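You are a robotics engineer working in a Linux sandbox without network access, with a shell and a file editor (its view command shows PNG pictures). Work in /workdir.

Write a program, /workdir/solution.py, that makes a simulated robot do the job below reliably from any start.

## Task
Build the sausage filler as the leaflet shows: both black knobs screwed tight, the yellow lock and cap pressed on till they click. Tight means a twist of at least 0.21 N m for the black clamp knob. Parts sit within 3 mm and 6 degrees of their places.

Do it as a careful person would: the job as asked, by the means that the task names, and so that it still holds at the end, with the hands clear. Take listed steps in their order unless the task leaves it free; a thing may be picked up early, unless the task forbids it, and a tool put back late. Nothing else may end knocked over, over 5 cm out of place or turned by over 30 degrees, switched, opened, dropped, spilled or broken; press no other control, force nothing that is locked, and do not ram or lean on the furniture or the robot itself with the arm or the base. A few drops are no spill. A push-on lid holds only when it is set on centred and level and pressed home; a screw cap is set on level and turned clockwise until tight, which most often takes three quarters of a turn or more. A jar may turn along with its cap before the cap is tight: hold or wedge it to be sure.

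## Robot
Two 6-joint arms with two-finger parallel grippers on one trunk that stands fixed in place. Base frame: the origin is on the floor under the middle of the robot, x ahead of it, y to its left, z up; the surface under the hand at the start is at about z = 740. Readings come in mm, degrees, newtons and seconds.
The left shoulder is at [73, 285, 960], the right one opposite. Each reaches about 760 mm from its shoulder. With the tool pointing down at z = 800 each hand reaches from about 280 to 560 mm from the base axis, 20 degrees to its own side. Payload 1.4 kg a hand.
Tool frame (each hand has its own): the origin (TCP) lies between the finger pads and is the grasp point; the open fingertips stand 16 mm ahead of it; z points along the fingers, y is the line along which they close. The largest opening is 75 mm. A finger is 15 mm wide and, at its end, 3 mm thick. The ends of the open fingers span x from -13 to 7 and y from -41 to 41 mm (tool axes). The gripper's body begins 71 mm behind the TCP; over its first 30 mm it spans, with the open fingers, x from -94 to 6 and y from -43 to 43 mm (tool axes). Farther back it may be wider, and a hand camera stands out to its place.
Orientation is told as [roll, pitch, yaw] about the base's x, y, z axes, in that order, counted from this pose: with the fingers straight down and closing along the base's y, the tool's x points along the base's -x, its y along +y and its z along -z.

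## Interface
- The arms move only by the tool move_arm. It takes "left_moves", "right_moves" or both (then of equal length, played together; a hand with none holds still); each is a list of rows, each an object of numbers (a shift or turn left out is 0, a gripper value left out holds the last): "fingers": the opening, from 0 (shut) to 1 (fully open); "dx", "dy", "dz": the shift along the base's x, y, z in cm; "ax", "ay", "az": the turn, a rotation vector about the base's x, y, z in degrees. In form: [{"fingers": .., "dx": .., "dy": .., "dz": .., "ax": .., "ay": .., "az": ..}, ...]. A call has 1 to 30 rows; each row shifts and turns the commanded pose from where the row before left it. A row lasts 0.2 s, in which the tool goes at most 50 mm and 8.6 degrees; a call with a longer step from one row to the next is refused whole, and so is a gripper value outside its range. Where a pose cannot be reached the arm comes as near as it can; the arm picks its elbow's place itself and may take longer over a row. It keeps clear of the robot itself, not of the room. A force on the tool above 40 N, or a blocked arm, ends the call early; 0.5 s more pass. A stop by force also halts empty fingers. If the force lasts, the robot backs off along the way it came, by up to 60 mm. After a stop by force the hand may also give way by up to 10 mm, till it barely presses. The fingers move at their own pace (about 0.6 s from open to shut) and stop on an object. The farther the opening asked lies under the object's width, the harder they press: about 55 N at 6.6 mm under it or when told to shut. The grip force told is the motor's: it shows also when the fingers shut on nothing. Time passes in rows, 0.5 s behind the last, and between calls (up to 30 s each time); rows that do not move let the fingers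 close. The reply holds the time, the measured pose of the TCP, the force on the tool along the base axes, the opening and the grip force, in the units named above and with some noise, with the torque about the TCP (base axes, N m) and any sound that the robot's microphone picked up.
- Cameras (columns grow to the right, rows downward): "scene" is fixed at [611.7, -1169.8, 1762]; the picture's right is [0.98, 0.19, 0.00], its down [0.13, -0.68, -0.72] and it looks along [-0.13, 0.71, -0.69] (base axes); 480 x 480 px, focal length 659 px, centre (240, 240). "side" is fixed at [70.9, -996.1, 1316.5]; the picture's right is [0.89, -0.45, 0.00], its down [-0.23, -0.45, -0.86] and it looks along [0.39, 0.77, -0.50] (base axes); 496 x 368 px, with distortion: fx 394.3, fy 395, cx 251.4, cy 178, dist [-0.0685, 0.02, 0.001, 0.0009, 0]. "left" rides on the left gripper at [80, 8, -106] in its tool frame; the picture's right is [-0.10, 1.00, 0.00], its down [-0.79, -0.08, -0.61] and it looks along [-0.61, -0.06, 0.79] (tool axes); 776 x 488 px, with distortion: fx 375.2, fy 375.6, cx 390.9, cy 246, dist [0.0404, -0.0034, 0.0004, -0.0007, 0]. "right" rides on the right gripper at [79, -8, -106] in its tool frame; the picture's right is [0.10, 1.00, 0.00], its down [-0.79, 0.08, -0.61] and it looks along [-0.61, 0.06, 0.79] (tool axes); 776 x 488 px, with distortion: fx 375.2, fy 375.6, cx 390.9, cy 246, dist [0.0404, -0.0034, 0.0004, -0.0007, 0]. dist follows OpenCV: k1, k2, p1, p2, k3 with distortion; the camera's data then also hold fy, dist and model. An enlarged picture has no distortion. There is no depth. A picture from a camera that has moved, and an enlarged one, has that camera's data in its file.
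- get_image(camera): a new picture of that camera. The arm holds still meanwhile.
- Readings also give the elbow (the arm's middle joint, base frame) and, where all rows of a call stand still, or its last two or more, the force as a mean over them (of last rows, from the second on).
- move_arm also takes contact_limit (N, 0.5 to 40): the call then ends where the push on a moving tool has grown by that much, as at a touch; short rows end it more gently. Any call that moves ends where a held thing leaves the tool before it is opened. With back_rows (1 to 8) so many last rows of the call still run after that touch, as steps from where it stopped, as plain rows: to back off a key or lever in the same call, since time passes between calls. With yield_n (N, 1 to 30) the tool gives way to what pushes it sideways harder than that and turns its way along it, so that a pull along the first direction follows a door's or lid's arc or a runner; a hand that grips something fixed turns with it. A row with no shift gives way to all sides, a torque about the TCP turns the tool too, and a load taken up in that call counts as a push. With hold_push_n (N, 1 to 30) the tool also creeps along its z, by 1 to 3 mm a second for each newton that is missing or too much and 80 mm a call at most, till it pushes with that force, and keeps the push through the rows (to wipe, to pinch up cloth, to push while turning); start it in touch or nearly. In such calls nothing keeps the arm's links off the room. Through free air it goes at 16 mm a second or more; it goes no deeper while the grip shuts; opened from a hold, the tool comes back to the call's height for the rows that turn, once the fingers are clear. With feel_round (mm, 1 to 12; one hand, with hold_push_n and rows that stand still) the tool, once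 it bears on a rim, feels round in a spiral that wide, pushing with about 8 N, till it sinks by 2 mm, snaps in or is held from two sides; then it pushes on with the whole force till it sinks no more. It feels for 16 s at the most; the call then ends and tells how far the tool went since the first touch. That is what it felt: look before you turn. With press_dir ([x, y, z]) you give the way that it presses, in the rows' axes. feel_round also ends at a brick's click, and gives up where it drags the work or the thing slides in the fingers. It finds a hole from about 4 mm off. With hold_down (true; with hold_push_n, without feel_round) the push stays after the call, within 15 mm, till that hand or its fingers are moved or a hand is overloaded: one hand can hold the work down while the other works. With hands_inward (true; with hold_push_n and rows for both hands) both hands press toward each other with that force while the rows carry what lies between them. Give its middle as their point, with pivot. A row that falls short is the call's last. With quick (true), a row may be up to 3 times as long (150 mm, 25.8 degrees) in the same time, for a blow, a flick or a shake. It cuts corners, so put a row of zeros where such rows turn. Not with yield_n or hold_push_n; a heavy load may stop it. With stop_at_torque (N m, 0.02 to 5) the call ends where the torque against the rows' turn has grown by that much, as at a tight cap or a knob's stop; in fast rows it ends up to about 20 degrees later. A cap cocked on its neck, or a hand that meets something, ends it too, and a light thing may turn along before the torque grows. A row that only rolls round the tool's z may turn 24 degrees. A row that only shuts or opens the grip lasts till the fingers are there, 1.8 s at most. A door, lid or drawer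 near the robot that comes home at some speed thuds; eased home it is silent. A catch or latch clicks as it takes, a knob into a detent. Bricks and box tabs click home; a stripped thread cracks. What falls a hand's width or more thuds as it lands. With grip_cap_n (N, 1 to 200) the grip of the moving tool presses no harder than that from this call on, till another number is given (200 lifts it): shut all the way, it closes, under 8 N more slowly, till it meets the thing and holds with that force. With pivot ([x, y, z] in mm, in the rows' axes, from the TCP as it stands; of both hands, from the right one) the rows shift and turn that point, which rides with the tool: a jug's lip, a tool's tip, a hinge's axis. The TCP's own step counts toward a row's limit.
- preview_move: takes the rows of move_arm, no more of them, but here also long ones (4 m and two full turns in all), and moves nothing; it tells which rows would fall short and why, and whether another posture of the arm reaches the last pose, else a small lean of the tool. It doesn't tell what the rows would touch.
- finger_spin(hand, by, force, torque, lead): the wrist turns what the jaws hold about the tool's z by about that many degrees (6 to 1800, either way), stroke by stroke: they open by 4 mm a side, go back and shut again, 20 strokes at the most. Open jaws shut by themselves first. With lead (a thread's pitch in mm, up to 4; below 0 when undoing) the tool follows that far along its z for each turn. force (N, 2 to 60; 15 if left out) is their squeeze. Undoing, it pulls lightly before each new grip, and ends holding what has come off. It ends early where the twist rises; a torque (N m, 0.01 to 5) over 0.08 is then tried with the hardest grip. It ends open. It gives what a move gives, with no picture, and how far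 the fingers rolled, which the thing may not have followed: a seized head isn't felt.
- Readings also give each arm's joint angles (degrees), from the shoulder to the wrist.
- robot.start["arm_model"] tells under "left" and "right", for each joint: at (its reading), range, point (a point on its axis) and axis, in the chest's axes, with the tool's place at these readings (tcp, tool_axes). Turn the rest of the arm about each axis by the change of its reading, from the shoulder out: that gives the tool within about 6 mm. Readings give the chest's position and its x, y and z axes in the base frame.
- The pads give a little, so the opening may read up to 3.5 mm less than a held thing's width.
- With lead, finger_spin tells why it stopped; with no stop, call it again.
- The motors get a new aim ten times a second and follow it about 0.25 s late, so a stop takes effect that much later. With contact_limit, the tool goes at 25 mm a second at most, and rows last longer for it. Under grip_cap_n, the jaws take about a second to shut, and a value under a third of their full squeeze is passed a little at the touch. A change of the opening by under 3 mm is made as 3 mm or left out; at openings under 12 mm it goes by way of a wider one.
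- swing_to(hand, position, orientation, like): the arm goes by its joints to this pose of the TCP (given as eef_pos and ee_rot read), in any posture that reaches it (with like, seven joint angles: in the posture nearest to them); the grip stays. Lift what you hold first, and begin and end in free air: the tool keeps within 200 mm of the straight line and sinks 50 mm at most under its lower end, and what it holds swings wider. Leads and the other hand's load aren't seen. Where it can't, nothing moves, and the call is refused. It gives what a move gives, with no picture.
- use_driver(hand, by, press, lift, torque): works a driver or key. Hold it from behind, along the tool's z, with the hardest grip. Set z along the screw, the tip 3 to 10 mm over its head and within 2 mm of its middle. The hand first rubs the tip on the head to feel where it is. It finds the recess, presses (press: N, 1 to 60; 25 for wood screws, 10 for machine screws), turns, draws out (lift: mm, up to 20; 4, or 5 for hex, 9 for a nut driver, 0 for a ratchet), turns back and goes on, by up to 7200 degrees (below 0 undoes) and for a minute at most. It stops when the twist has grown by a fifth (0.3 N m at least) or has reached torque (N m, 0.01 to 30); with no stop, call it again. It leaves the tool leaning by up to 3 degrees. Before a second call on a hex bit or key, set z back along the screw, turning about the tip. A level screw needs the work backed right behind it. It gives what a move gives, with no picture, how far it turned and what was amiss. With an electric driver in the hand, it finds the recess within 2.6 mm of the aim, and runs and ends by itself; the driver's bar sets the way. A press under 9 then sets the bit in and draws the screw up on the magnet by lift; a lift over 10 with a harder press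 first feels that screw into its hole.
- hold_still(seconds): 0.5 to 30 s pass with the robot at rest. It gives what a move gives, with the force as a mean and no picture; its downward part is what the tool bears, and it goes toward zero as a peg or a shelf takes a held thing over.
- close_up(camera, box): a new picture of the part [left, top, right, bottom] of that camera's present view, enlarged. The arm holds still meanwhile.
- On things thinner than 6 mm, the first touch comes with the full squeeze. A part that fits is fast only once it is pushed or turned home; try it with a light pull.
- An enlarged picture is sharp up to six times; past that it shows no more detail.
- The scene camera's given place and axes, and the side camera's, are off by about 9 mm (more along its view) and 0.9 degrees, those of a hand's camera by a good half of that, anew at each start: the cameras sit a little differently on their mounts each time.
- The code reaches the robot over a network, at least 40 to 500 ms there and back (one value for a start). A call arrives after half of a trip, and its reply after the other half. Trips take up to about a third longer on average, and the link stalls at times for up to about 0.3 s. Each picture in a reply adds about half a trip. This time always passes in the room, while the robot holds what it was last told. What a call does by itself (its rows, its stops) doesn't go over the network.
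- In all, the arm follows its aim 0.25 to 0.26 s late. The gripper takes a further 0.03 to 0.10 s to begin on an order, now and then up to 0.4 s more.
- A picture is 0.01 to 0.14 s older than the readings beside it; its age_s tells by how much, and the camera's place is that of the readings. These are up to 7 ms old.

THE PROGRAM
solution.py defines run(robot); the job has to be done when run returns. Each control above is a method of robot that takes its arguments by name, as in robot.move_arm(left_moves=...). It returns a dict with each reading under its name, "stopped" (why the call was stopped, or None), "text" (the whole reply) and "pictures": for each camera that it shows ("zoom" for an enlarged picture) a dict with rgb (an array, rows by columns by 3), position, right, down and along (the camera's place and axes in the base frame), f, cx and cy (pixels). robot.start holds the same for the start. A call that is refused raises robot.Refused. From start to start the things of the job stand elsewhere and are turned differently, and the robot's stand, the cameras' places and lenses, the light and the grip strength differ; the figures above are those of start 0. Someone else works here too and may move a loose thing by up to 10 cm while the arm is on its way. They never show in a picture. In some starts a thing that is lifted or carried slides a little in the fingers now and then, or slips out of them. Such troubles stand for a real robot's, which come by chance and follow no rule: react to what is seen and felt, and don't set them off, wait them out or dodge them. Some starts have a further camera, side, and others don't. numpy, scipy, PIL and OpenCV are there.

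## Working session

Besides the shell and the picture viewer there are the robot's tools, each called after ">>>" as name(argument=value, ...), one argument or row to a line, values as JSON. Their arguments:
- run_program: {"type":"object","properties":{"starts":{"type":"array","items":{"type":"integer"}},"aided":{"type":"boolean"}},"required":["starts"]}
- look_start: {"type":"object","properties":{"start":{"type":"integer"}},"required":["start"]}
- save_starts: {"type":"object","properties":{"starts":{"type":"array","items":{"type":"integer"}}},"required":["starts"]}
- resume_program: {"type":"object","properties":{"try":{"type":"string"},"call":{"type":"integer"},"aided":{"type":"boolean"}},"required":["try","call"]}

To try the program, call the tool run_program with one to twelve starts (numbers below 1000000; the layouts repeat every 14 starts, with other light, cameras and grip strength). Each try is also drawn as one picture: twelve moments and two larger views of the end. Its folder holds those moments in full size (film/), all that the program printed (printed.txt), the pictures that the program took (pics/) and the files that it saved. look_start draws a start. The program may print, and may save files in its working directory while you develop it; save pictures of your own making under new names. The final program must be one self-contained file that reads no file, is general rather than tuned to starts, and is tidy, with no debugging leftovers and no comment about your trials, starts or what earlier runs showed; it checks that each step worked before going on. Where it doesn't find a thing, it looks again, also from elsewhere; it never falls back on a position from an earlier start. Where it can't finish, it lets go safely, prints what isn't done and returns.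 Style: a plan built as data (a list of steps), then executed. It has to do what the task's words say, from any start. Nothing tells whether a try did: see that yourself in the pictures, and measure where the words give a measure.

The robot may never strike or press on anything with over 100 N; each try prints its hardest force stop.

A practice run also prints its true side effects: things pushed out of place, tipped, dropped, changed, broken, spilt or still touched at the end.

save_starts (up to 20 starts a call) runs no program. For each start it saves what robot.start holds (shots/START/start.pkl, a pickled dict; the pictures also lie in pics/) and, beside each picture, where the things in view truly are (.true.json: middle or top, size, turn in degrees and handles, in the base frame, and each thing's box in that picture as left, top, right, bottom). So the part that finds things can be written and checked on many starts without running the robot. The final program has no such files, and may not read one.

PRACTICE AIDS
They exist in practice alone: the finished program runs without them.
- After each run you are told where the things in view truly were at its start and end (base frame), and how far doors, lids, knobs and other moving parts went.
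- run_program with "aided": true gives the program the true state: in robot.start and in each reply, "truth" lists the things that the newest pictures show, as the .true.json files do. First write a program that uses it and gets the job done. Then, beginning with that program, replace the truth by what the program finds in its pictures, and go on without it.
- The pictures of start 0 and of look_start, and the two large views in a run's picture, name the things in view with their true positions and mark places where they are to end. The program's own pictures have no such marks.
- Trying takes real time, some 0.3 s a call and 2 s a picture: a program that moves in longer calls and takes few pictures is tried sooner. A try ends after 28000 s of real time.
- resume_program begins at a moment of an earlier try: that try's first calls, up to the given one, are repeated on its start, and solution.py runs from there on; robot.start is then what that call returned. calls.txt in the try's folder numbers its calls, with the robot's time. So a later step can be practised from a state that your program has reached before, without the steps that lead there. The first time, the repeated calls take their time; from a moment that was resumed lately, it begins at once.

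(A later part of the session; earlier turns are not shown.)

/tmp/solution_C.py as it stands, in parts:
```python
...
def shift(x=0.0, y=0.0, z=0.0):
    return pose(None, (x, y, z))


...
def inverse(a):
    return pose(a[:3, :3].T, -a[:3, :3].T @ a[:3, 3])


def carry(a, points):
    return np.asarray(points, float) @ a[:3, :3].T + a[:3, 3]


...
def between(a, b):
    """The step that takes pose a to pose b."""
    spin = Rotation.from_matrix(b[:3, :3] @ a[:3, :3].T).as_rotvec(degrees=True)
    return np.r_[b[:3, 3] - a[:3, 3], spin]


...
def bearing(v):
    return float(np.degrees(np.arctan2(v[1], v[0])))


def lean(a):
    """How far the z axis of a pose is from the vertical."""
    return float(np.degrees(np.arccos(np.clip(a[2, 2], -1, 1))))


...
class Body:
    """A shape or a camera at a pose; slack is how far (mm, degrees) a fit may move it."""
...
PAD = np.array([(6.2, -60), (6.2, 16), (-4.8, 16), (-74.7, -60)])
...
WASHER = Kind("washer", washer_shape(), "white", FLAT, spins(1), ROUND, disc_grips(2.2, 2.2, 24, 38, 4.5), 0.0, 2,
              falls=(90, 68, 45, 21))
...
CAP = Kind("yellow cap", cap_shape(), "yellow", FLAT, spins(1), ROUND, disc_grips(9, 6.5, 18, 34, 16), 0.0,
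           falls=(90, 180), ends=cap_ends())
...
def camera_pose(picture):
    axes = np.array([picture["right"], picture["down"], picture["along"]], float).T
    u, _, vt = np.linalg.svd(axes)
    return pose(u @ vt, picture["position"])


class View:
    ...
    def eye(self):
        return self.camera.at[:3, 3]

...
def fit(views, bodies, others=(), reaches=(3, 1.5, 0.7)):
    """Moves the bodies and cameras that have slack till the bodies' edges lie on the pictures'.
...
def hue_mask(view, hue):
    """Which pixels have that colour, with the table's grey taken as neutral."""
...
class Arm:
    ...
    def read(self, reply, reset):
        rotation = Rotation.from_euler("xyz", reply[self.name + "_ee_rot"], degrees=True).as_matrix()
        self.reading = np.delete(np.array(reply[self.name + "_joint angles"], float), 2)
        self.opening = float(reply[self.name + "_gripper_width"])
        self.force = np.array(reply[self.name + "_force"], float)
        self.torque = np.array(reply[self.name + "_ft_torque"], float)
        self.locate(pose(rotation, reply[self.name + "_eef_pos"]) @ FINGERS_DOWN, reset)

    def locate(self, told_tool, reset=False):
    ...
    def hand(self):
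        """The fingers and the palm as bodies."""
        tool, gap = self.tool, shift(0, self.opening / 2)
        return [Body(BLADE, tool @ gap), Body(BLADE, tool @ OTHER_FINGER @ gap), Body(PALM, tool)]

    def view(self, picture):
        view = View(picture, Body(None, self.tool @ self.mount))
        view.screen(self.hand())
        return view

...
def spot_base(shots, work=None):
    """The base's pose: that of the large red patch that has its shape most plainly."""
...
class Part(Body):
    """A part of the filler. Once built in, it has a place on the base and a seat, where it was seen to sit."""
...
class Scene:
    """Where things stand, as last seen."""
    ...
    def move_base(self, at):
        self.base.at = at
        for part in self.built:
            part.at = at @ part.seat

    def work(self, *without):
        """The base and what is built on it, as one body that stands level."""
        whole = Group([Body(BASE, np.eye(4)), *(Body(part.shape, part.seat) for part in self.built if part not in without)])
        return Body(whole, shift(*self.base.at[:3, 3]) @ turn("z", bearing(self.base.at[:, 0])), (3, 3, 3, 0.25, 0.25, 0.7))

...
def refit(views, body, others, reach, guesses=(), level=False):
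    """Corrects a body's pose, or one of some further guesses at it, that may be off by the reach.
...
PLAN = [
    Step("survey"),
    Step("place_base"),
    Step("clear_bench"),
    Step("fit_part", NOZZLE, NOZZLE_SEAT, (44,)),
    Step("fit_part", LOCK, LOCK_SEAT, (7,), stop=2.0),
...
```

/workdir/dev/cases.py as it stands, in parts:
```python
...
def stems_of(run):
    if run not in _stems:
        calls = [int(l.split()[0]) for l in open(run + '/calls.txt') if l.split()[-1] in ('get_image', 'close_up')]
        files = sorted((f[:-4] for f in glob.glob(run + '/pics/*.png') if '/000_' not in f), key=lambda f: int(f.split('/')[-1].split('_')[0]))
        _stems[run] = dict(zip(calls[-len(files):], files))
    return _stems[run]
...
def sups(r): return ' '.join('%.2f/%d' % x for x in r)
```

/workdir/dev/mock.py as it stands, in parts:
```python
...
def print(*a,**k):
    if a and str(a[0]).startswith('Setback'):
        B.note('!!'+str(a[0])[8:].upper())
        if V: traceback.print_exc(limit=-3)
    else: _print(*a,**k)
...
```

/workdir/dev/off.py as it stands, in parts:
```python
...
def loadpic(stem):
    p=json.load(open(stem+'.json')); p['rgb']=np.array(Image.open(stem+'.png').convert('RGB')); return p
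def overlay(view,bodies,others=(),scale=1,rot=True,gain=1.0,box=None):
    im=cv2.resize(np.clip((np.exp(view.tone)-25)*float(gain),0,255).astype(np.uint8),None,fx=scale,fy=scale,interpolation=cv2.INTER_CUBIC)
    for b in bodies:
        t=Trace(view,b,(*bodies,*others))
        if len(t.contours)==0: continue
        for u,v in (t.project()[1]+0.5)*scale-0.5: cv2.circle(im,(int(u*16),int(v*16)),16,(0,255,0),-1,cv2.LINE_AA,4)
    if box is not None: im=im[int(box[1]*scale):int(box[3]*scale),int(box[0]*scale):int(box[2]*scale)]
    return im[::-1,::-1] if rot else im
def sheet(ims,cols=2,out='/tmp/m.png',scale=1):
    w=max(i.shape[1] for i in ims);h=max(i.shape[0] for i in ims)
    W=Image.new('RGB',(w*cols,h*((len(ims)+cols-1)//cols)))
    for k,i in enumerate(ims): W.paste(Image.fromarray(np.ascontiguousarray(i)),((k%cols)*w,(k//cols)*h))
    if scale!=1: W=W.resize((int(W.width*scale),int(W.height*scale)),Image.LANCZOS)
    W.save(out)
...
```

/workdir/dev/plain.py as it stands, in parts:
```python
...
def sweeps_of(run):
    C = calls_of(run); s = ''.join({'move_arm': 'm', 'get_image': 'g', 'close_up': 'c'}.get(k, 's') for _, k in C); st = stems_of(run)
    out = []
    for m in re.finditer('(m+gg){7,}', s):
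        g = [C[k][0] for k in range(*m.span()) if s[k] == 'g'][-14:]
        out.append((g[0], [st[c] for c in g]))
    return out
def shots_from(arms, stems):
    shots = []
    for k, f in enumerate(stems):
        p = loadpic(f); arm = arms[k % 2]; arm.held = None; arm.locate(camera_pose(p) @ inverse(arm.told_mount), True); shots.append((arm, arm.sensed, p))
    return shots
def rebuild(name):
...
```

```bash
cd /workdir; cat /tmp/r20a.log /tmp/r20b.log; sed -n 95,243p src/d_vision.py
```

```text
95 [ 421.4 -233.   740. ] -87.6474160353041
100 [ 397.6 -195.1  740. ] 5.377950831509897

    def search(self, reach):
        """Finds the strongest few edges within reach (mm) across each point."""
        _, pixels, depth, normals = self.project()
        self.scale = self.view.focal[0] / depth
        span = int(np.clip(reach * np.median(self.scale), 2, 60)) + 2
        strip = pixels[:, None] + np.arange(-span, span + 1)[None, :, None] * normals[:, None]
        beside = normals[:, None, ::-1] * (1.5, -1.5)
        tone = sum(sample(self.view.tone, strip + k * beside) for k in (-1, 0, 1)) / 3
        slope = np.linalg.norm(tone[:, 2:] - tone[:, :-2], axis=2) / 2
        slope *= self.view.covers(strip[:, 1:-1], 2)
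        before, here, after = slope[:, :-2], slope[:, 1:-1], slope[:, 2:]
        peaks = np.where((here > before) & (here >= after) & (here > 0.012), here, 0)
        best = np.argsort(-peaks, axis=1)[:, :4]
        before, here, after, self.strength = (np.take_along_axis(a, best, 1) for a in (before, here, after, peaks))
        offset = best - span + 2 + 0.5 * (after - before) / np.maximum(2 * here - before - after, 1e-6)
        self.found = pixels[:, None] + offset[..., None] * normals[:, None]

    def misfit(self, width):
        """For each point: its miss (mm), the miss's rate with a shift of the point, and its weight."""
        points, pixels, depth, normals = self.project()
        miss = ((self.found - pixels[:, None]) * normals[:, None]).sum(2) / self.scale[:, None]
        width = np.maximum(width, 0.8 / self.scale)[:, None]
        merit = np.minimum(self.strength, 0.15) ** 0.7 * np.exp(-0.5 * (miss / width) ** 2)
        best = merit.argmax(1)[:, None]
        miss, strength = (np.take_along_axis(a, best, 1)[:, 0] for a in (miss, self.strength))
        weight = np.minimum(strength / 0.04, 1) * np.maximum(1 - (miss / (2.5 * width[:, 0])) ** 2, 0) ** 2
        flat = (pixels - self.view.centre) / self.view.focal
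        rate = np.c_[normals, -(normals * flat).sum(1)] @ self.view.camera.at[:3, :3].T
        return points, miss, rate, weight


def fit(views, bodies, others=(), reaches=(3, 1.5, 0.7)):
    """Moves the bodies and cameras that have slack till the bodies' edges lie on the pictures'.

    Gives for each body the share of its edges in view that were found, and how many those are.
    """
    free = [b for b in dict.fromkeys([*bodies, *(v.camera for v in views)]) if b.slack is not None]
    starts = [b.at for b in free]
    stiffness = np.concatenate([1 / np.array(b.slack, float) ** 2 for b in free] or [np.zeros(0)])
    traces = []
    for reach in reaches:
        traces = [Trace(view, body, (*bodies, *others)) for view in views for body in bodies]
        traces = [trace for trace in traces if len(trace.contours) > 3]
        for trace in traces:
            trace.search(reach)
        for width in (0.6 * reach, 0.4 * reach, 0.3 * reach) if free else ():
            lhs = np.diag(stiffness)
            rhs = stiffness * np.concatenate([between(b.at, start) for b, start in zip(free, starts)])
            for trace in traces:
                points, miss, rate, weight = trace.misfit(width)
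                rows = np.zeros((len(miss), 6 * len(free)))
                for mover, sign in ((trace.body, 1), (trace.view.camera, -1)):
                    if mover in free:
                        k = 6 * free.index(mover)
                        rows[:, k:k + 6] = sign * np.c_[rate, np.radians(np.cross(points - mover.at[:3, 3], rate))]
                weight *= 30 / (30 + len(miss)) / ((0.4 * width) ** 2 + (0.7 / trace.scale) ** 2 + 0.15 ** 2)
                lhs += rows.T @ (weight[:, None] * rows)
                rhs += rows.T @ (weight * miss)
            for body, step in zip(free, np.linalg.solve(lhs, rhs).reshape(-1, 6)):
                body.at = nudged(body.at, step)
    support = []
    for body in bodies:
        found = [trace.misfit(0.3)[3] for trace in traces if trace.body is body]
        say = sum(len(some) / (len(some) + 60) for some in found)
        support.append((sum(some.sum() / (len(some) + 60) for some in found) / max(say, 1e-6), sum(map(len, found))))
    return support


def slide(view, body, others, reach, step=None):
    """The shifts across the line of sight that best lay the body's edges on the picture's, best first."""
    trace = Trace(view, body, (body, *others))
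    if len(trace.contours) < 8:
        return [np.zeros(3)]
    _, pixels, depth, normals = trace.project()
    scale = view.focal[0] / np.median(depth)
    step = step or max(reach / 16, 1 / scale)
    soft = cv2.GaussianBlur(view.tone, (0, 0), max(0.5 * step * scale, 0.5))
    slopes = np.dstack([cv2.Sobel(soft, -1, 1, 0), cv2.Sobel(soft, -1, 0, 1)]) * np.float32(step * scale / 8)
    ticks = np.arange(-int(reach / step), int(reach / step) + 1) * step
    grid = np.stack(np.meshgrid(ticks, ticks), -1)
    every = slice(None, None, len(pixels) // 200 + 1)
    spots = pixels[every] + grid.reshape(-1, 1, 2) * scale
    normals = normals[every].astype(np.float32)
    across, down = sample(slopes[..., :3], spots), sample(slopes[..., 3:], spots)
    right = np.linalg.norm(across * normals[:, :1] + down * normals[:, 1:], axis=2)
    wrong = np.linalg.norm(down * normals[:, :1] - across * normals[:, 1:], axis=2)
    score = (np.sqrt(np.clip(right - wrong, 0, 0.25)) * view.covers(spots)).mean(1).reshape(grid.shape[:2])
    score = score.astype(np.float32)
    peaks = np.argwhere(score == cv2.dilate(score, np.ones((3, 3))))
    peaks = sorted(peaks.tolist(), key=lambda at: -score[at[0], at[1]])[:4]
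    return [view.camera.at[:3, :2] @ grid[row, column] for row, column in peaks]



def hue_mask(view, hue):
    """Which pixels have that colour, with the table's grey taken as neutral."""
    red, green, blue = cv2.split(np.log((np.exp(view.tone) - 17) / (np.exp(view.grey) - 17)))
    warm, mellow = red - green, green - blue
    tint = np.maximum(np.abs(warm), np.abs(mellow))
    tests = {"red": lambda: (warm > 0.75) & (warm > 3 * mellow),
             "reddish": lambda: (warm > 0.3) & (warm > 3 * np.abs(mellow)),
             "blue": lambda: warm + mellow < -0.4,
             "yellow": lambda: mellow - 1.2 * warm > 0.32,
             "wood": lambda: (mellow > 0.18) & (warm > 0.25 * mellow) & (warm < 0.9 * mellow),
             "black": lambda: (tint < 0.25) & (green < -0.65),
             "white": lambda: (tint < 0.2) & (green > -0.6),
             "grey": lambda: (tint < 0.15) & (green > -0.9)}
    return view.clear & tests[hue]()


def from_above(view, image, level, corner, size, step):
    """A picture laid flat on a level: columns run along x, rows along y."""
    ground = np.array([[step, 0, corner[0]], [0, step, corner[1]], [0, 0, level], [0, 0, 1]], float)
    return cv2.warpPerspective(image, view.lens @ inverse(view.camera.at)[:3] @ ground, tuple(size),
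                               flags=cv2.INTER_LINEAR | cv2.WARP_INVERSE_MAP)


def scan(view, shape, mask, stances, spot, reach, step):
    """Slides a shape, in each of its stances, over the table round a spot. Gives (score, pose) of the best fits."""
    level = np.median(carry(stances[0], shape.contours(np.array([0, 0, 1e3]))[:, :3])[:, 2])
    half, rim = int(reach / step), int(1.5 * shape.reach / step) + 4
    ground = (level, np.subtract(spot, (half + rim) * step), (2 * (half + rim) + 1,) * 2, step)
    mask = from_above(view, mask, *ground)
    if mask.sum() * step ** 2 < 60:
        return []
    tone = cv2.GaussianBlur(from_above(view, view.tone, *ground), (0, 0), 0.6)
    across, down = cv2.Sobel(tone, -1, 1, 0) / 8, cv2.Sobel(tone, -1, 0, 1) / 8
    field = np.dstack([(across ** 2 - down ** 2).sum(2), 2 * (across * down).sum(2)])
    inside = cv2.erode(from_above(view, view.clear.astype(np.uint8), *ground), np.ones((5, 5)))
    field *= (cv2.dilate(mask, np.ones((3, 3))) * inside / (np.linalg.norm(field, axis=2) + 0.03 ** 2))[..., None]
    field = cv2.GaussianBlur(field, (0, 0), 0.7)
    found = []
    for stance in stances:
        at = shift(*spot) @ stance
        eye = carry(inverse(at), view.eye)
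        contours = shape.contours(eye)
        contours = contours[~shape.hides(eye, contours[:, :3])]
        points = carry(at, np.stack([contours[:, :3], contours[:, :3] + 0.1 * contours[:, 3:6]]))
        flat = view.eye + (points - view.eye) * ((level - view.eye[2]) / (points[..., 2:] - view.eye[2]))
        angle = 2 * np.arctan2(*(flat[1] - flat[0]).T[1::-1])
        cells = np.rint((flat[0, :, :2] - spot) / step).astype(int) + rim
        keep = ((cells >= 0) & (cells <= 2 * rim)).all(1)
        stencil = np.zeros((2 * rim + 1, 2 * rim + 1, 2), np.float32)
        np.add.at(stencil, (cells[keep, 1], cells[keep, 0]), -np.c_[np.cos(angle), np.sin(angle)][keep])
        score = cv2.matchTemplate(field, stencil, cv2.TM_CCORR) / max(keep.sum(), 20)
        for row, column in np.argwhere((score == cv2.dilate(score, np.ones((9, 9)))) & (score > 0.12)):
            found.append((float(score[row, column]), shift((column - half) * step, (row - half) * step) @ at))
    return sorted(found, key=lambda item: -item[0])
```

```bash
cd /workdir; export OMP_NUM_THREADS=1 OPENBLAS_NUM_THREADS=1; cat src/n_plan.py | sed -n 1,59p; cat /tmp/r20b.log; cat > /tmp/r21.py <<'E'
exec(open('/workdir/dev/plain.py').read())
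def lone(run,after):
    st=stems_of(run); sw={s for _,S in sweeps_of(run) for s in S}
    return [(c,s) for c,s in sorted(st.items()) if c>after and s not in sw]
for n in (95,102):
    run='/workdir/runs/057_start%d'%n; L=lone(run,900)[-20:]; print(n)
    for c,s in L: print('  ',c,s.split('/')[-1],np.round(loadpic(s)['position']).tolist())
    print([c for c,_ in sweeps_of(run)])
E
python3 /tmp/r21.py
```

```text
# ---------------------------------------------------------------- the plan

@dataclass(eq=False)
class Step:
    """A step of the leaflet: a part and its seat on the base.

    Heights over the seat: where the part has to find its way into an opening (which a host may have), where it
    stops till it is pressed or screwed home, and how far it drops when the fingers cannot follow it down.
    """
    action: str
    kind: Kind = None
    seat: np.ndarray = None
    entries: tuple = ()
    hosts: tuple = ()
    stop: float = 0.0
    drop: float = 0.0

    def __str__(self):
        return self.action.replace("_", " ") + (f" ({self.kind.name})" if self.kind else "")

    @property
    def release(self):
        return max(self.stop + self.drop, 2.5)


PLAN = [
    Step("survey"),
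    Step("place_base"),
    Step("clear_bench"),
    Step("fit_part", NOZZLE, NOZZLE_SEAT, (44,)),
    Step("fit_part", LOCK, LOCK_SEAT, (7,), stop=2.0),
    Step("press", LOCK, LOCK_SEAT),
    Step("fit_part", RING, shift(z=CUP_FLOOR), (15.5,), drop=15.5),
    Step("fit_part", BARREL, shift(z=CUP_FLOOR + 4), (8,)),
    Step("fit_part", PISTON, shift(z=CUP_FLOOR + 4), (110,), (BARREL,)),
    Step("fit_part", BRIDGE, shift(z=169.2), (69, 43, 34), (PISTON, PISTON)),
    Step("fit_part", WASHER, shift(ROD_X, 0, 179), (24,)),
    Step("fit_part", WASHER, shift(-ROD_X, 0, 179), (24,)),
    Step("fit_part", KNOB, KNOB_SEATS[0], (20,), stop=8.0),
    Step("tighten", KNOB, KNOB_SEATS[0]),
    Step("fit_part", KNOB, KNOB_SEATS[1], (20,), stop=8.0),
    Step("tighten", KNOB, KNOB_SEATS[1]),
    Step("fit_part", WHEEL, shift(z=212), (26, 14), (PISTON, PISTON)),
    Step("fit_part", CAP, CAP_SEAT, (12,), (PISTON,), 3.0),
    Step("press", CAP, CAP_SEAT),
    Step("rest"),
]


def run(robot):
    builder = Builder(robot)
    for k, step in enumerate(PLAN):
        if not builder.do(step):
            builder.give_up()
            print("Not done:", ", ".join(map(str, PLAN[k:])))
            return
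    print("The sausage filler is built.")
102 [640.6  45.3 740. ] -81.00482895942659
103 [541.5 206.2 740. ] -136.67430146483773
97 [559.7 -71.4 740. ] 94.2427901318946
95
   1011 1074_right [330.0, -248.0, 1076.0]
   1012 1075_zoom [330.0, -248.0, 1076.0]
   1013 1076_zoom [243.0, -76.0, 1131.0]
   1014 1077_zoom [243.0, -76.0, 1131.0]
   1017 1080_right [330.0, -248.0, 1076.0]
   1018 1081_zoom [330.0, -248.0, 1076.0]
   1019 1082_zoom [208.0, 101.0, 1145.0]
   1020 1084_zoom [208.0, 101.0, 1145.0]
   1027 1091_right [332.0, -249.0, 1095.0]
   1028 1092_zoom [332.0, -249.0, 1095.0]
   1029 1093_zoom [208.0, 102.0, 1144.0]
   1030 1094_zoom [208.0, 102.0, 1144.0]
   1036 1100_right [344.0, -257.0, 1102.0]
   1067 1131_right [345.0, -250.0, 1101.0]
   1098 1163_right [345.0, -247.0, 1100.0]
   1129 1194_right [346.0, -244.0, 1100.0]
   1160 1226_right [344.0, -249.0, 1101.0]
   1191 1258_right [345.0, -244.0, 1101.0]
   1222 1289_right [344.0, -250.0, 1100.0]
   1253 1321_right [344.0, -252.0, 1101.0]
[13, 352, 1044, 1075, 1106, 1137, 1168, 1199, 1230]
102
   1041 1109_left [321.0, 183.0, 1050.0]
   1042 1110_zoom [321.0, 183.0, 1049.0]
   1043 1111_zoom [256.0, -28.0, 1126.0]
   1044 1112_zoom [256.0, -28.0, 1126.0]
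   1046 1114_left [330.0, 179.0, 1043.0]
   1047 1115_zoom [330.0, 179.0, 1043.0]
   1048 1116_zoom [256.0, -27.0, 1127.0]
   1049 1117_zoom [256.0, -27.0, 1127.0]
   1060 1128_left [327.0, 173.0, 1065.0]
   1061 1129_zoom [327.0, 173.0, 1066.0]
   1062 1130_zoom [256.0, -26.0, 1127.0]
   1063 1131_zoom [256.0, -26.0, 1127.0]
   1069 1137_left [349.0, 160.0, 1100.0]
   1100 1169_left [350.0, 157.0, 1097.0]
   1133 1203_left [346.0, 154.0, 1098.0]
   1164 1234_left [348.0, 156.0, 1098.0]
   1195 1266_left [350.0, 156.0, 1097.0]
   1226 1297_left [349.0, 153.0, 1098.0]
   1259 1331_left [348.0, 157.0, 1097.0]
   1290 1363_left [348.0, 154.0, 1098.0]
[13, 1077, 1110, 1141, 1172, 1203, 1236, 1267]
```

```bash
cd /workdir; export OMP_NUM_THREADS=1 OPENBLAS_NUM_THREADS=1; cat > /tmp/r22.py <<'E'
exec(open('/workdir/dev/plain.py').read())
def built_scene(base):
    S=Scene(base)
    for st in PLAN:
        if st.action=='fit_part':
            p=Part(st.kind,base@st.seat); p.place=st.seat; p.seat=shift(z=1)@st.seat if st.kind is CAP else st.seat; S.parts.append(p)
    S.move_base(base); return S
def view_at(arm,stem):
    p=loadpic(stem); arm.held=None; arm.locate(camera_pose(p)@inverse(arm.told_mount),True); return arm.view(p)
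def case(n):
    run='/workdir/runs/057_start%d'%n; arms,base=rebuild('057_start%d'%n); st=stems_of(run)
    for a in arms: a.opening=0.0
    first,stems=[s for s in sweeps_of(run) if s[0]>1000][0]
    S=built_scene(base); at=spot_base(shots_from(arms,stems),S.work()); S.move_base(at)
    return run,arms,S,st
if __name__=='__main__' and len(sys.argv)>1:
  n=int(sys.argv[1]); run,arms,S,st=case(n); print(n,np.round(S.base.at[:3,3],1),round(bearing(S.base.at[:,0]),1)); ims=[]
  for c in {95:(1036,1067),102:(1069,1100)}[n]:
    arm=arms['right' in st[c]]; v=view_at(arm,st[c]); w=S.work()
    r=refit([v],w,arm.hand(),10); print(c,r,between(S.work().at,w.at))
    ims.append(cv2.resize(overlay(v,[w],arm.hand(),gain=1.3),(776,488)))
    for p in [S.base]+S.built:
        b=Body(p.shape,w.at@(p.seat if p is not S.base else np.eye(4)))
        oth=[Body(q.shape,w.at@(q.seat if q is not S.base else np.eye(4))) for q in [S.base]+S.built if q is not p]
        print('    ',getattr(getattr(p,'kind',None),'name','base'),sups(fit([v],[b],[*oth,*arm.hand()],(0.5,))))
  sheet(ims,2,'/tmp/m%d.png'%n)
E
python3 /tmp/r22.py 95 > /tmp/a.log 2>&1 & python3 /tmp/r22.py 102; wait; cat /tmp/a.log
```

```text
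102 [434.2 105.4 740. ] 13.5
1069 (np.float64(0.5649066843116387), 682) [ 1.1 -1.2  1.4 -0.2  0.  -0.4]
     base 0.43/51
     nozzle 0.81/33
     yellow lock 0.00/0
     blue ring 0.00/0
     barrel 0.34/52
     piston 0.26/33
     red bridge 0.35/49
     washer 0.28/5
     washer 0.00/0
     black knob 0.24/73
     black knob 0.46/67
     hand wheel 0.75/252
     yellow cap 0.80/66
1100 (np.float64(0.5653381344690105), 655) [ 0.8 -1.5  1.8 -0.1  0.1 -0.4]
     base 0.42/47
     nozzle 0.74/33
     yellow lock 0.00/0
     blue ring 0.00/0
     barrel 0.35/42
     piston 0.29/30
     red bridge 0.31/45
     washer 0.24/4
     washer 0.00/0
     black knob 0.26/72
     black knob 0.39/65
     hand wheel 0.75/252
     yellow cap 0.79/66
95 [ 436.8 -225.4  740. ] -100.2
1036 (np.float64(0.5468539373794886), 775) [ 2.5 -2.1 -0.6  0.1  0.   0.5]
     base 0.69/70
     nozzle 0.00/0
     yellow lock 0.00/0
     blue ring 0.00/0
     barrel 0.86/56
     piston 0.41/34
     red bridge 0.38/59
     washer 0.41/13
     washer 0.67/19
     black knob 0.83/114
     black knob 0.86/93
     hand wheel 0.30/249
     yellow cap 0.35/66
1067 (np.float64(0.5525772828294191), 741) [ 2.4 -0.5 -0.8  0.1  0.   0.7]
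     base 0.66/72
     nozzle 0.00/0
     yellow lock 0.00/0
     blue ring 0.00/0
     barrel 0.87/41
     piston 0.42/26
     red bridge 0.39/49
     washer 0.31/10
     washer 0.76/22
     black knob 0.85/107
     black knob 0.78/100
     hand wheel 0.34/249
     yellow cap 0.39/66
```

View /tmp/m95.png

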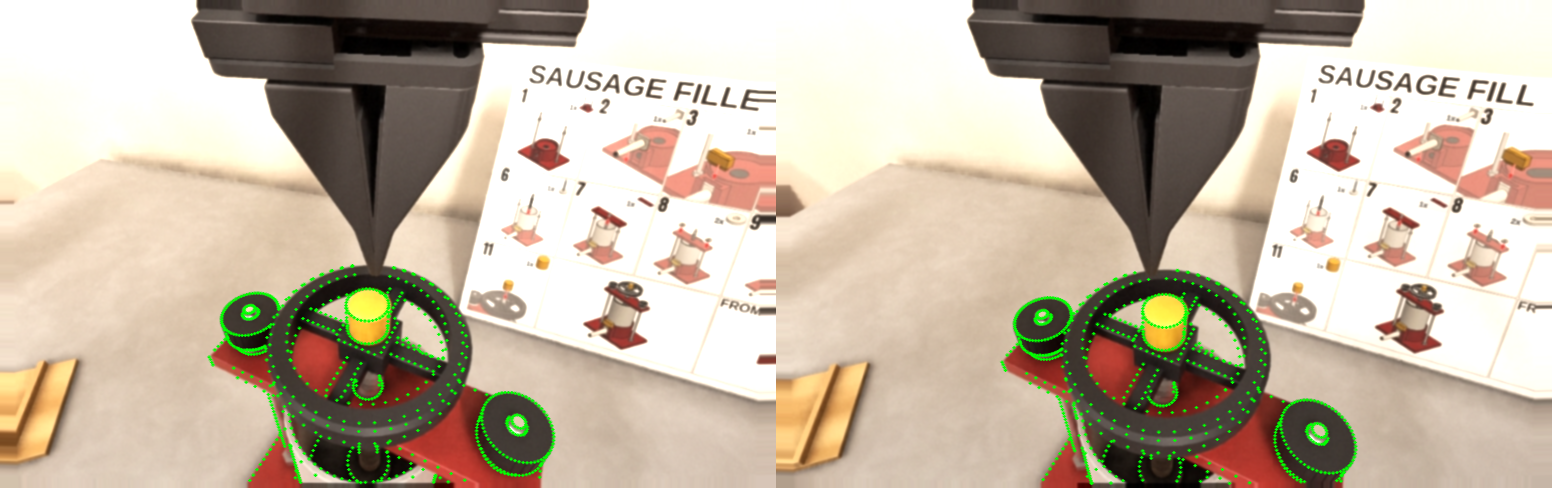

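View /tmp/m102.png

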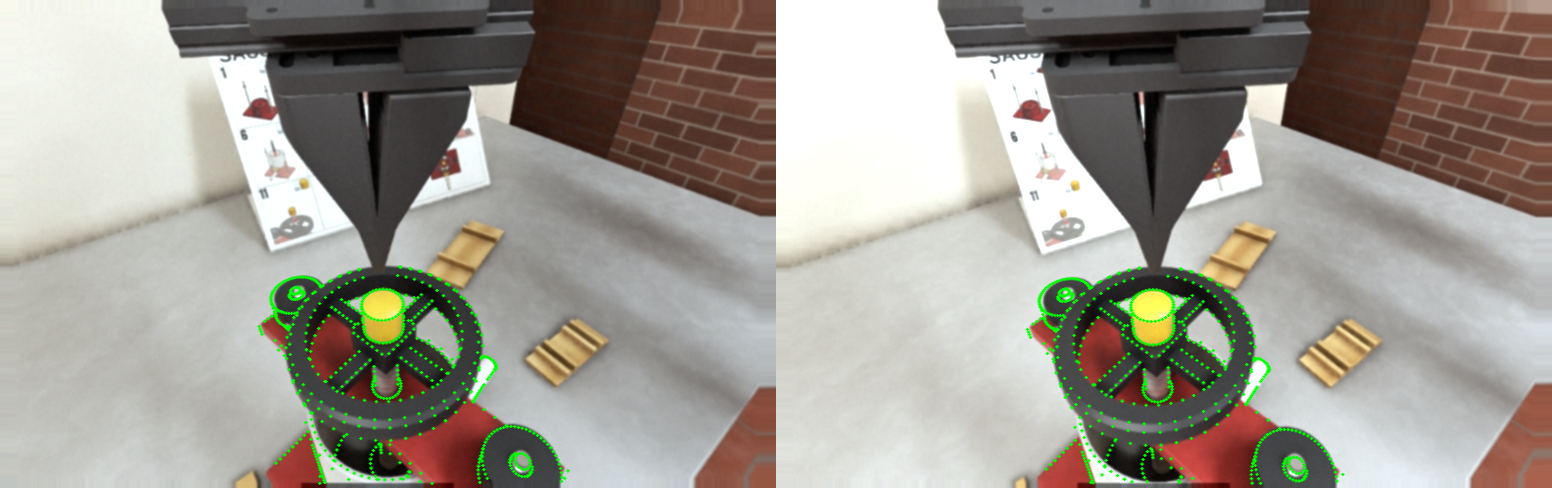

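```bash
cd /workdir; export OMP_NUM_THREADS=1 OPENBLAS_NUM_THREADS=1; cat > /tmp/r23.py <<'E'
exec(open('/tmp/r22.py').read().split("if __name__")[0])
def lone(run,after):
    st=stems_of(run); sw={s for _,S in sweeps_of(run) for s in S}
    return [(c,s) for c,s in sorted(st.items()) if c>after and s not in sw]
run='/workdir/runs/057_start100'; arms,base=rebuild('057_start100')
for a in arms: print(a.name,'mount',between(a.told_mount,a.mount))
L=lone(run,380)[-16:]; ims=[]
for c,s in L:
    p=loadpic(s); arm=arms[1]; arm.opening=38.; v=view_at(arm,s)
    ray=v.camera.at[:3,2]; m=hue_mask(v,'white').astype(np.uint8)
    g=v.eye+ray*(742-v.eye[2])/ray[2]
    out=[]
    for slack in ((4,4,2,.06,.06,8),(20,20,20,.06,.06,8)):
        b=Body(WASHER.shape,shift(g[0],g[1],740),slack); r=refit([v],b,arm.hand(),16,(),True); out.append((r,b.at[:3,3].copy()))
    t=arm.tool; tip=carry(t,np.c_[PAD[:,0],np.zeros(4),PAD[:,1]]); 
    print(c,'tilt %.0f'%(180-lean(t)),'heading %.0f'%bearing(-t[:3,0]),'tcp',t[:3,3],'low',tip[tip[:,2].argmin()],'|',sups([out[0][0]]),out[0][1],'|',sups([out[1][0]]),out[1][1],'q',arm.joints)
    ims.append(cv2.resize(overlay(v,[b],arm.hand(),gain=1.),(388,244)))
sheet(ims,4,'/tmp/m.png')
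E
python3 /tmp/r23.py; awk '$1>=600 && $1<=660' runs/057_start100/calls.txt | tr '\n' ';'
```

```text
left mount [ 0.1 -1.7  4.1 -0.5 -0.1  0.3]
right mount [ 0.3 -8.2  0.   0.2 -0.   0. ]
399 tilt 18 heading -15 tcp [ 452.2 -366.   797.4] low [ 451.3 -365.8  780.2] | 0.45/28 [ 528.7 -372.2  739.9] | 0.54/30 [ 543.4 -371.9  728.8] q [-10.8  28.9 110.3  23.4  91.4   3.9]
401 tilt 18 heading -15 tcp [ 452.  -366.5  775.7] low [ 451.1 -366.2  758.6] | 0.00/30 [ 500.7 -385.5  740. ] | 0.12/105 [ 490.8 -375.1  729.8] q [-10.9  31.6 112.1  18.7  91.4   3.9]
435 tilt 26 heading -15 tcp [ 451.4 -364.3  800.6] low [ 452.9 -364.7  783.5] | 0.00/0 [ 569.6 -397.5  740. ] | 0.00/0 [ 569.6 -397.5  740. ] q [-10.3  23.1 120.6  10.6  92.1   4.1]
437 tilt 26 heading -15 tcp [ 452.5 -366.8  774.8] low [ 453.9 -367.2  757.7] | 0.00/0 [ 518.4 -390.1  740. ] | 0.00/0 [ 518.4 -390.1  740. ] q [-10.7  27.4 121.7   5.4  92.1   4.3]
471 tilt 9 heading -15 tcp [ 445.8 -363.2  794.5] low [ 442.2 -362.3  777.7] | 0.24/90 [ 513.8 -368.1  740.2] | 0.27/92 [ 524.7 -368.8  730.6] q [-10.9  34.9 100.6  36.3  90.7   4.1]
473 tilt 10 heading -15 tcp [ 457.8 -369.2  776.9] low [ 454.6 -368.3  760. ] | 0.05/61 [ 496.7 -384.6  740.2] | 0.17/107 [ 479.7 -375.5  733.6] q [-11.4  38.4  99.4  32.9  90.8   4. ]
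508 tilt 34 heading -15 tcp [ 456.5 -364.7  799.4] low [ 460.1 -365.6  782.7] | 0.00/0 [ 626.1 -408.4  740. ] | 0.00/0 [ 626.1 -408.4  740. ] q [-10.   20.6 128.   -1.9  92.7   4.1]
510 tilt 34 heading -15 tcp [ 455.6 -363.3  774.3] low [ 459.2 -364.3  757.6] | 0.00/0 [ 552.4 -392.3  740. ] | 0.00/0 [ 552.4 -392.3  740. ] q [ -9.8  24.8 129.8  -7.9  92.8   4.2]
544 tilt 41 heading -15 tcp [ 468.7 -366.2  797.2] low [ 474.4 -367.7  781.1] | 0.00/0 [ 741.  -432.1  740. ] | 0.00/0 [ 741.  -432.1  740. ] q [ -9.5  21.  132.7 -14.1  93.6   4.2]
546 tilt 41 heading -15 tcp [ 466.1 -369.2  775.9] low [ 471.8 -370.7  759.8] | 0.00/0 [ 638.2 -415.1  740. ] | 0.00/0 [ 638.2 -415.1  740. ] q [-10.1  24.9 134.4 -19.9  93.3   4. ]
581 tilt 18 heading -0 tcp [ 500.9 -376.4  799. ] low [ 500.1 -376.4  781.8] | 0.00/0 [ 587.9 -380.3  740. ] | 0.00/0 [ 587.9 -380.3  740. ] q [-11.4  37.6  95.4  29.4  86.6 -10.5]
583 tilt 18 heading -0 tcp [ 495.2 -375.   774.7] low [ 494.1 -374.9  757.6] | 0.28/105 [ 526.3 -369.7  739.2] | 0.30/106 [ 542.1 -366.7  725.5] q [-11.4  39.8  97.9  25.4  86.3 -10.8]
617 tilt 26 heading -15 tcp [ 494.3 -373.4  799.1] low [ 495.6 -373.7  781.9] | 0.00/0 [ 605.6 -405.1  740. ] | 0.00/0 [ 605.6 -405.1  740. ] q [-10.6  31.4 107.5  16.   91.7   4. ]
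619 tilt 26 heading -15 tcp [ 495.4 -377.5  775.3] low [ 496.7 -377.9  758.2] | 0.00/5 [ 561.5 -400.6  740. ] | 0.00/5 [ 561.5 -400.6  740. ] q [-11.1  34.7 108.8  11.2  91.8   3.8]
653 tilt 10 heading -15 tcp [ 499.  -375.5  800.1] low [ 495.9 -374.7  783.3] | 0.06/56 [ 561.2 -398.6  739.8] | 0.06/61 [ 559.9 -399.4  738.8] q [-11.   43.7  83.8  42.7  91.    3.9]
655 tilt 10 heading -15 tcp [ 498.5 -378.1  778.6] low [ 495.3 -377.3  761.8] | 0.30/97 [ 529.  -376.2  739.2] | 0.29/101 [ 538.9 -376.9  728.9] q [-11.5  46.   85.2  39.2  90.8   3.7]
600 1232.2 s get_image;601 1236.3 s move_arm;602 1236.5 s get_image;603 1236.9 s get_image;604 1240.9 s move_arm;605 1241.1 s get_image;606 1241.5 s get_image;607 1244.5 s move_arm;608 1244.7 s get_image;609 1245.1 s get_image;610 1250.4 s move_arm;611 1250.7 s get_image;612 1251.0 s get_image;613 1254.7 s move_arm;614 1268.4 s move_arm;615 1272.4 s move_arm;616 1273.3 s swing_to;617 1273.5 s close_up;618 1277.0 s move_arm;619 1277.2 s close_up;620 1279.7 s move_arm;621 1281.0 s move_arm;622 1282.5 s move_arm;623 1284.1 s move_arm;624 1285.6 s move_arm;625 1288.8 s move_arm;626 1292.7 s move_arm;627 1293.7 s swing_to;628 1297.2 s move_arm;629 1297.4 s get_image;630 1297.7 s get_image;631 1303.0 s move_arm;632 1303.2 s get_image;633 1303.5 s get_image;634 1306.6 s move_arm;635 1306.8 s get_image;636 1307.2 s get_image;637 1311.2 s move_arm;638 1311.4 s get_image;639 1311.8 s get_image;640 1315.8 s move_arm;641 1316.0 s get_image;642 1316.4 s get_image;643 1319.4 s move_arm;644 1319.6 s get_image;645 1320.0 s get_image;646 1325.2 s move_arm;647 1325.4 s get_image;648 1325.8 s get_image;649 1329.8 s move_arm;650 1340.7 s move_arm;651 1344.6 s move_arm;652 1345.5 s swing_to;653 1345.8 s close_up;654 1349.2 s move_arm;655 1349.5 s close_up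;656 1351.2 s move_arm;657 1353.5 s move_arm;658 1354.7 s move_arm;659 1356.2 s move_arm;660 1357.7 s move_arm;
```

```bash
cd /workdir; cat src/e_arm.py | sed -n 60,236p; cat src/i_rig.py
```

```text
    lift = np.degrees(np.arctan2(out, up) - np.arctan2(FOREARM * np.sin(bend), UPPER_ARM + FOREARM * np.cos(bend)))
    elbow = np.degrees(bend) + ELBOW_BEND
    return np.stack([-side * swing, lift, elbow, pitch - lift - elbow, 90 - side * sway, -side * spin], -1)


def headroom(joints):
    """How many degrees the joints keep from their limits and from a stretched elbow."""
    lowest = np.maximum(LOWEST, (-80, -88, ELBOW_BEND + 8, -88, 12, -118))
    highest = np.minimum(HIGHEST, (100, 118, 175, 88, 168, 118))
    return np.nan_to_num(np.minimum(joints - lowest, highest - joints).min(-1), nan=-90)


def hand_points():
    """Points of one finger, its pad on y = 0, and of the rest of the hand, in the tool's axes."""
    finger = [(x, y, z) for z in spaced(-62, 16)
              for x in spaced(np.interp(z, (-52, -41, 16), (-96, -59, -5)), 6.5, 8)
              for y in (0, np.interp(z, (-54, -11, 15), (25.5, 7.7, 3.1)))]
    return np.array(finger), np.vstack([solid.skin(14) for solid in HOUSING.solids])


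FINGER_POINTS, HOUSING_POINTS = hand_points()


def hand_skin(opening):
    finger = FINGER_POINTS + (0, opening / 2, 0)
    return np.vstack([finger, finger * (1, -1, 1), HOUSING_POINTS])


class Arm:
    """What is known of one arm. Its joints' readings are off by the offsets and lag behind their aim."""

    def __init__(self, name, start):
        self.name, self.side = name, 1 if name == "left" else -1
        self.shoulder = SHOULDER * (1, self.side, 1)
        self.offsets, self.root = np.zeros(6), np.eye(4)
        self.lag, self.doubt = USUAL_LAG.copy(), np.tile(np.diag([0.15, 0.025, 0.025, 0.15]) ** 2, (6, 1, 1))
        self.held = self.grip = self.aim = self.push = None
        self.read(start, True)
        picture = start["pictures"][name]
        self.mount = self.seen_mount = self.told_mount = inverse(chain(self.side, self.reading)[0]) @ camera_pose(picture)
        self.lens = picture["f"], np.array([picture["cx"], picture["cy"]]), np.array(picture["rgb"].shape[1::-1], float)

    def read(self, reply, reset):
        rotation = Rotation.from_euler("xyz", reply[self.name + "_ee_rot"], degrees=True).as_matrix()
        self.reading = np.delete(np.array(reply[self.name + "_joint angles"], float), 2)
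        self.opening = float(reply[self.name + "_gripper_width"])
        self.force = np.array(reply[self.name + "_force"], float)
        self.torque = np.array(reply[self.name + "_ft_torque"], float)
        self.locate(pose(rotation, reply[self.name + "_eef_pos"]) @ FINGERS_DOWN, reset)

    def locate(self, told_tool, reset=False):
        reading = solve(self.side, told_tool)
        if np.isfinite(reading).all():
            self.reading = reading
        if reset:
            self.aim, self.push, self.astray = self.reading.copy(), np.zeros(6), True
        self.sensed = self.reading + BACKLASH * np.clip((self.reading - self.aim + self.push) / (0.8 * PLAY), -1, 1)
        if self.held is not None:
            self.held.at = self.tool @ self.grip

    def hold(self, part, at):
        """Takes the part to be in the fingers at that pose, turned about a round part's axis as before."""
        if part.kind.symmetry is ROUND:
            at = at @ turn("z", bearing((inverse(at) @ part.at)[:, 0]))
        self.held, self.grip, part.at = part, inverse(self.tool) @ at, at

    @property
    def joints(self):
        return self.sensed + self.offsets

    @property
    def tool(self):
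        return self.tools(self.joints)

    def tools(self, joints):
        return self.root @ chain(self.side, joints)[0]

    def solve(self, tools):
        return solve(self.side, inverse(self.root) @ tools)

    def reach(self, tools):
        """The joint angles for poses that the tool has to take."""
        joints = self.solve(tools)
        if headroom(joints).min() < -1.5:
            raise Setback(f"the {self.name} hand cannot reach there")
        return joints

    def posture(self, swing, radius, tilt, twist=0.0, height=990.0):
        """The joints for a hand in the arm's own plane, turned about its axis by the twist."""
        spot = self.shoulder * (1, 1, 0) + carry(turn("z", swing), (radius, 0, height))
        return solve(self.side, hand_at(spot, swing, tilt) @ turn("z", -twist))

    def hand(self):
        """The fingers and the palm as bodies."""
        tool, gap = self.tool, shift(0, self.opening / 2)
        return [Body(BLADE, tool @ gap), Body(BLADE, tool @ OTHER_FINGER @ gap), Body(PALM, tool)]

    def view(self, picture):
        view = View(picture, Body(None, self.tool @ self.mount))
        view.screen(self.hand())
        return view

    def rates(self, joints, point):
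        """How a point given in the tool's axes moves with each joint, in mm a degree."""
        moved = self.tools(joints[..., None, :] + NUDGES)
        places = moved[..., :3, :3] @ point + moved[..., :3, 3]
        return (places[..., 1:, :] - places[..., :1, :]) / 0.01

    def give(self, joints, force, point=(0, 0, 0)):
        """How far the aim must lie beyond the joints for the tool to push with that force."""
        torques = (self.rates(joints, np.array(point, float)) @ np.asarray(force, float)[..., None])[..., 0]
        return torques * np.degrees(1) ** 2 / 1000 / STIFFNESS

    def aims(self, path, force=(0, 0, 0)):
        """The aims that draw the joints along a path in spite of their friction, their load and a force to exert."""
        pushes = self.give(path, force, (0, 0, 0) if self.held is None else self.grip[:3, 3])
        if self.held is not None:
            pushes += self.give(path, self.held.kind.weight * UP, carry(self.grip, self.held.kind.centre))
        pushes = self.push + np.minimum(np.arange(1, len(path) + 1) / min(len(path), 3), 1)[:, None] * (pushes - self.push)
        moves = np.diff(np.vstack([self.joints, path]), axis=0)
        down, up = ((self.lag_terms(path, way) * self.lag).sum(-1) + way * BACKLASH for way in (-1, 1))
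        lead = (self.aim - self.push + self.offsets - self.joints).clip(down[0] - 0.2, up[0] + 0.2)
        done, out = np.zeros(6), []
        for k, move in enumerate(moves):
            done = np.where(done * move < 0, 0, done) + move
            lead = np.where(done > 0.08, up[k], np.where(done < -0.08, down[k], lead))
            out.append(path[k] - self.offsets + lead)
        self.driven, self.push = np.sign(done) * (np.abs(done) > 0.08), pushes[-1]
        return np.array(out) + pushes

    def lag_terms(self, joints, way):
        """What a joint's lag is made of when it is driven that way: friction, friction under load, sag and bias."""
        tools, places = chain(self.side, joints[..., None, :] + NUDGES)
        energy = places[..., 2] @ (0, 9, 9, 3.5, 0) + 10 * (tools[..., 2, :] @ (-44, 0, -110, 1))
        load = (energy[..., :1] - energy[..., 1:]) / 0.01 * np.degrees(1) ** 2 / 1000 / STIFFNESS
        return np.stack(np.broadcast_arrays(way, way * np.abs(load), load, 1), -1)

    def learn(self):
        """Learns from what the joints that were just driven through free air fell short by."""
        terms = self.lag_terms(self.joints, self.driven)
        usual, bound = (terms * USUAL_LAG).sum(1), 0.55 + 0.05 * np.abs(terms[:, 2])
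        short = np.clip(self.aim - self.push - self.reading, usual - bound, usual + bound)
        for k in np.flatnonzero(self.driven):
            spread = self.doubt[k] @ terms[k]
            gain = spread / (terms[k] @ spread + 0.2 ** 2)
            self.lag[k] += gain * (short[k] - terms[k] @ self.lag[k])
            self.doubt[k] += np.diag([0.05, 0, 0, 0.06]) ** 2 - np.outer(gain, spread)

    def rows(self, aims):
        """The rows that lead through these aims, split where a step would be too long."""
        rows, tools = [], chain(self.side, np.vstack([self.aim, aims]))[0]
        for a, b in zip(tools, tools[1:]):
            step = between(a, b) * (0.1, 0.1, 0.1, 1, 1, 1)
            count = int(max(norm(step[:3]) / 4.9, norm(step[3:]) / 8.5)) + 1
            rows += [dict(zip(("dx", "dy", "dz", "ax", "ay", "az"), (step / count).tolist()))] * count
        return rows


def paced(side, paths, pace):
    """Spreads joint paths of equal length over rows, with a soft start and end; pace is in mm a row."""
    costs = []
    for arm_side, path in zip(side, paths):
        tools = chain(arm_side, path)[0]
        steps = np.array([between(a, b) for a, b in zip(tools, tools[1:])])
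        costs += [np.linalg.norm(steps[:, :3], axis=1), 6.5 * np.linalg.norm(steps[:, 3:], axis=1),
                  5.0 * np.abs(np.diff(path, axis=0)).max(1)]
    covered = np.r_[0, np.cumsum(np.max(costs, 0) + 1e-9)]
    count = int(np.ceil(covered[-1] / pace))
    speeds = np.r_[0.35, 0.7, np.ones(count - 2), 0.7, 0.35] if count > 2 else np.ones(max(count, 1))
    marks = np.cumsum(speeds) / speeds.sum() * covered[-1]
    return [np.stack([np.interp(marks, covered, column) for column in path.T], 1) for path in paths]


def joined(*corners):
    """A fine path through joint angles."""
    parts = [np.linspace(a, b, int(np.abs(b - a).max() / 2) + 2)[1:] for a, b in zip(corners, corners[1:])]
    return np.vstack([corners[0], *parts])


# ---------------------------------------------------------------- the robot's controls

class Rig:
    """The robot with both arms, driven by joint paths."""

    def __init__(self, robot):
        self.robot = robot
        self.arms = [Arm(name, robot.start) for name in ("left", "right")]
        self.clicked = False

    def other(self, arm):
        return self.arms[arm is self.arms[0]]

    def call(self, control, moving, **arguments):
        """Runs a control and takes in its readings. Tells whether it ran to its end."""
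        reply = getattr(self.robot, control)(**arguments)
        ended = not reply["stopped"] and not re.search("commanded pose is now|out of reach", reply["text"])
        for arm in self.arms:
            arm.read(reply, arm in moving and not ended)
        self.clicked |= bool(re.search("heard:.*(click|snap)", reply["text"]))
        for arm in moving:
            if arm.held and "left the tool" in reply["text"]:
                raise Setback(f"the {arm.held.kind.name} has slipped from the fingers")
        return ended

    def regain(self, arm):
        """Sets the arm's aim anew: it drifts near the joints' limits, and after a stop it is known only roughly."""
        told = chain(arm.side, arm.aim)[0] @ FINGERS_DOWN
        with contextlib.suppress(self.robot.Refused):
            arm.astray = not self.call("swing_to", [arm], hand=arm.name, position=told[:3, 3].tolist(),
                                       orientation=Rotation.from_matrix(told[:3, :3]).as_euler("xyz", degrees=True).tolist(),
                                       like=np.insert(arm.aim, 2, 0).tolist())

    def send(self, aims, rest=0, **options):
        """Leads arms through their aims together and lets them rest for some rows."""
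        rows = {arm: arm.rows(path) for arm, path in aims.items()}
        count = max(map(len, rows.values())) + rest
        for arm, path in aims.items():
            rows[arm] += [{}] * (count - len(rows[arm]))
            arm.aim = path[-1]
        return all(self.call("move_arm", aims, **{arm.name + "_moves": rows[arm][k:k + 30] for arm in aims}, **options)
                   for k in range(0, count, 30))

    def follow(self, paths, pace=35.0, rest=3, free=True, force=(0, 0, 0), **options):
        """Leads arms along joint paths; free tells that they touch nothing."""
        spread = paced([arm.side for arm in paths], list(paths.values()), pace)
        ended = self.send({arm: arm.aims(path, force) for arm, path in zip(paths, spread)}, rest, **options)
        for arm in paths:
            if free and not arm.astray:
                arm.learn()
        return ended

    def swing(self, goals, rest=3):
        """Leads arms together straight to these joint angles."""
        return self.follow({arm: np.linspace(arm.joints, goal, 40) for arm, goal in goals.items()}, rest=rest)

    def fingers(self, arm, gap, **options):
        row = {"fingers": float(np.clip(gap / WIDEST, 0, 1))}
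        return self.call("move_arm", [arm], **{arm.name + "_moves": [row]}, **options)

    def picture(self, arm, points=None):
        """A picture of the hand's camera, enlarged as far as it still holds these points."""
        zoom = 1.0
        if points is not None:
            local = carry(inverse(arm.tool @ arm.mount), points)
            focal, centre, size = arm.lens
            pixels = (local[:, :2] / np.maximum(local[:, 2:], 20) * focal + centre).clip(0, size)
            zoom = min(5.0, (size / (np.ptp(pixels, axis=0) + 30)).min())
        if zoom < 1.25:
            picture = self.robot.get_image(camera=arm.name)["pictures"][arm.name]
        else:
            half = size / zoom / 2
            middle = ((pixels.min(0) + pixels.max(0)) / 2).clip(half, size - half)
            picture = self.robot.close_up(camera=arm.name, box=np.r_[middle - half, middle + half].tolist())["pictures"]["zoom"]
        arm.locate(camera_pose(picture) @ inverse(arm.told_mount))
        return picture

    def look(self, arm, points=None):
        picture = self.picture(arm, points)
        return arm.view(picture)
```

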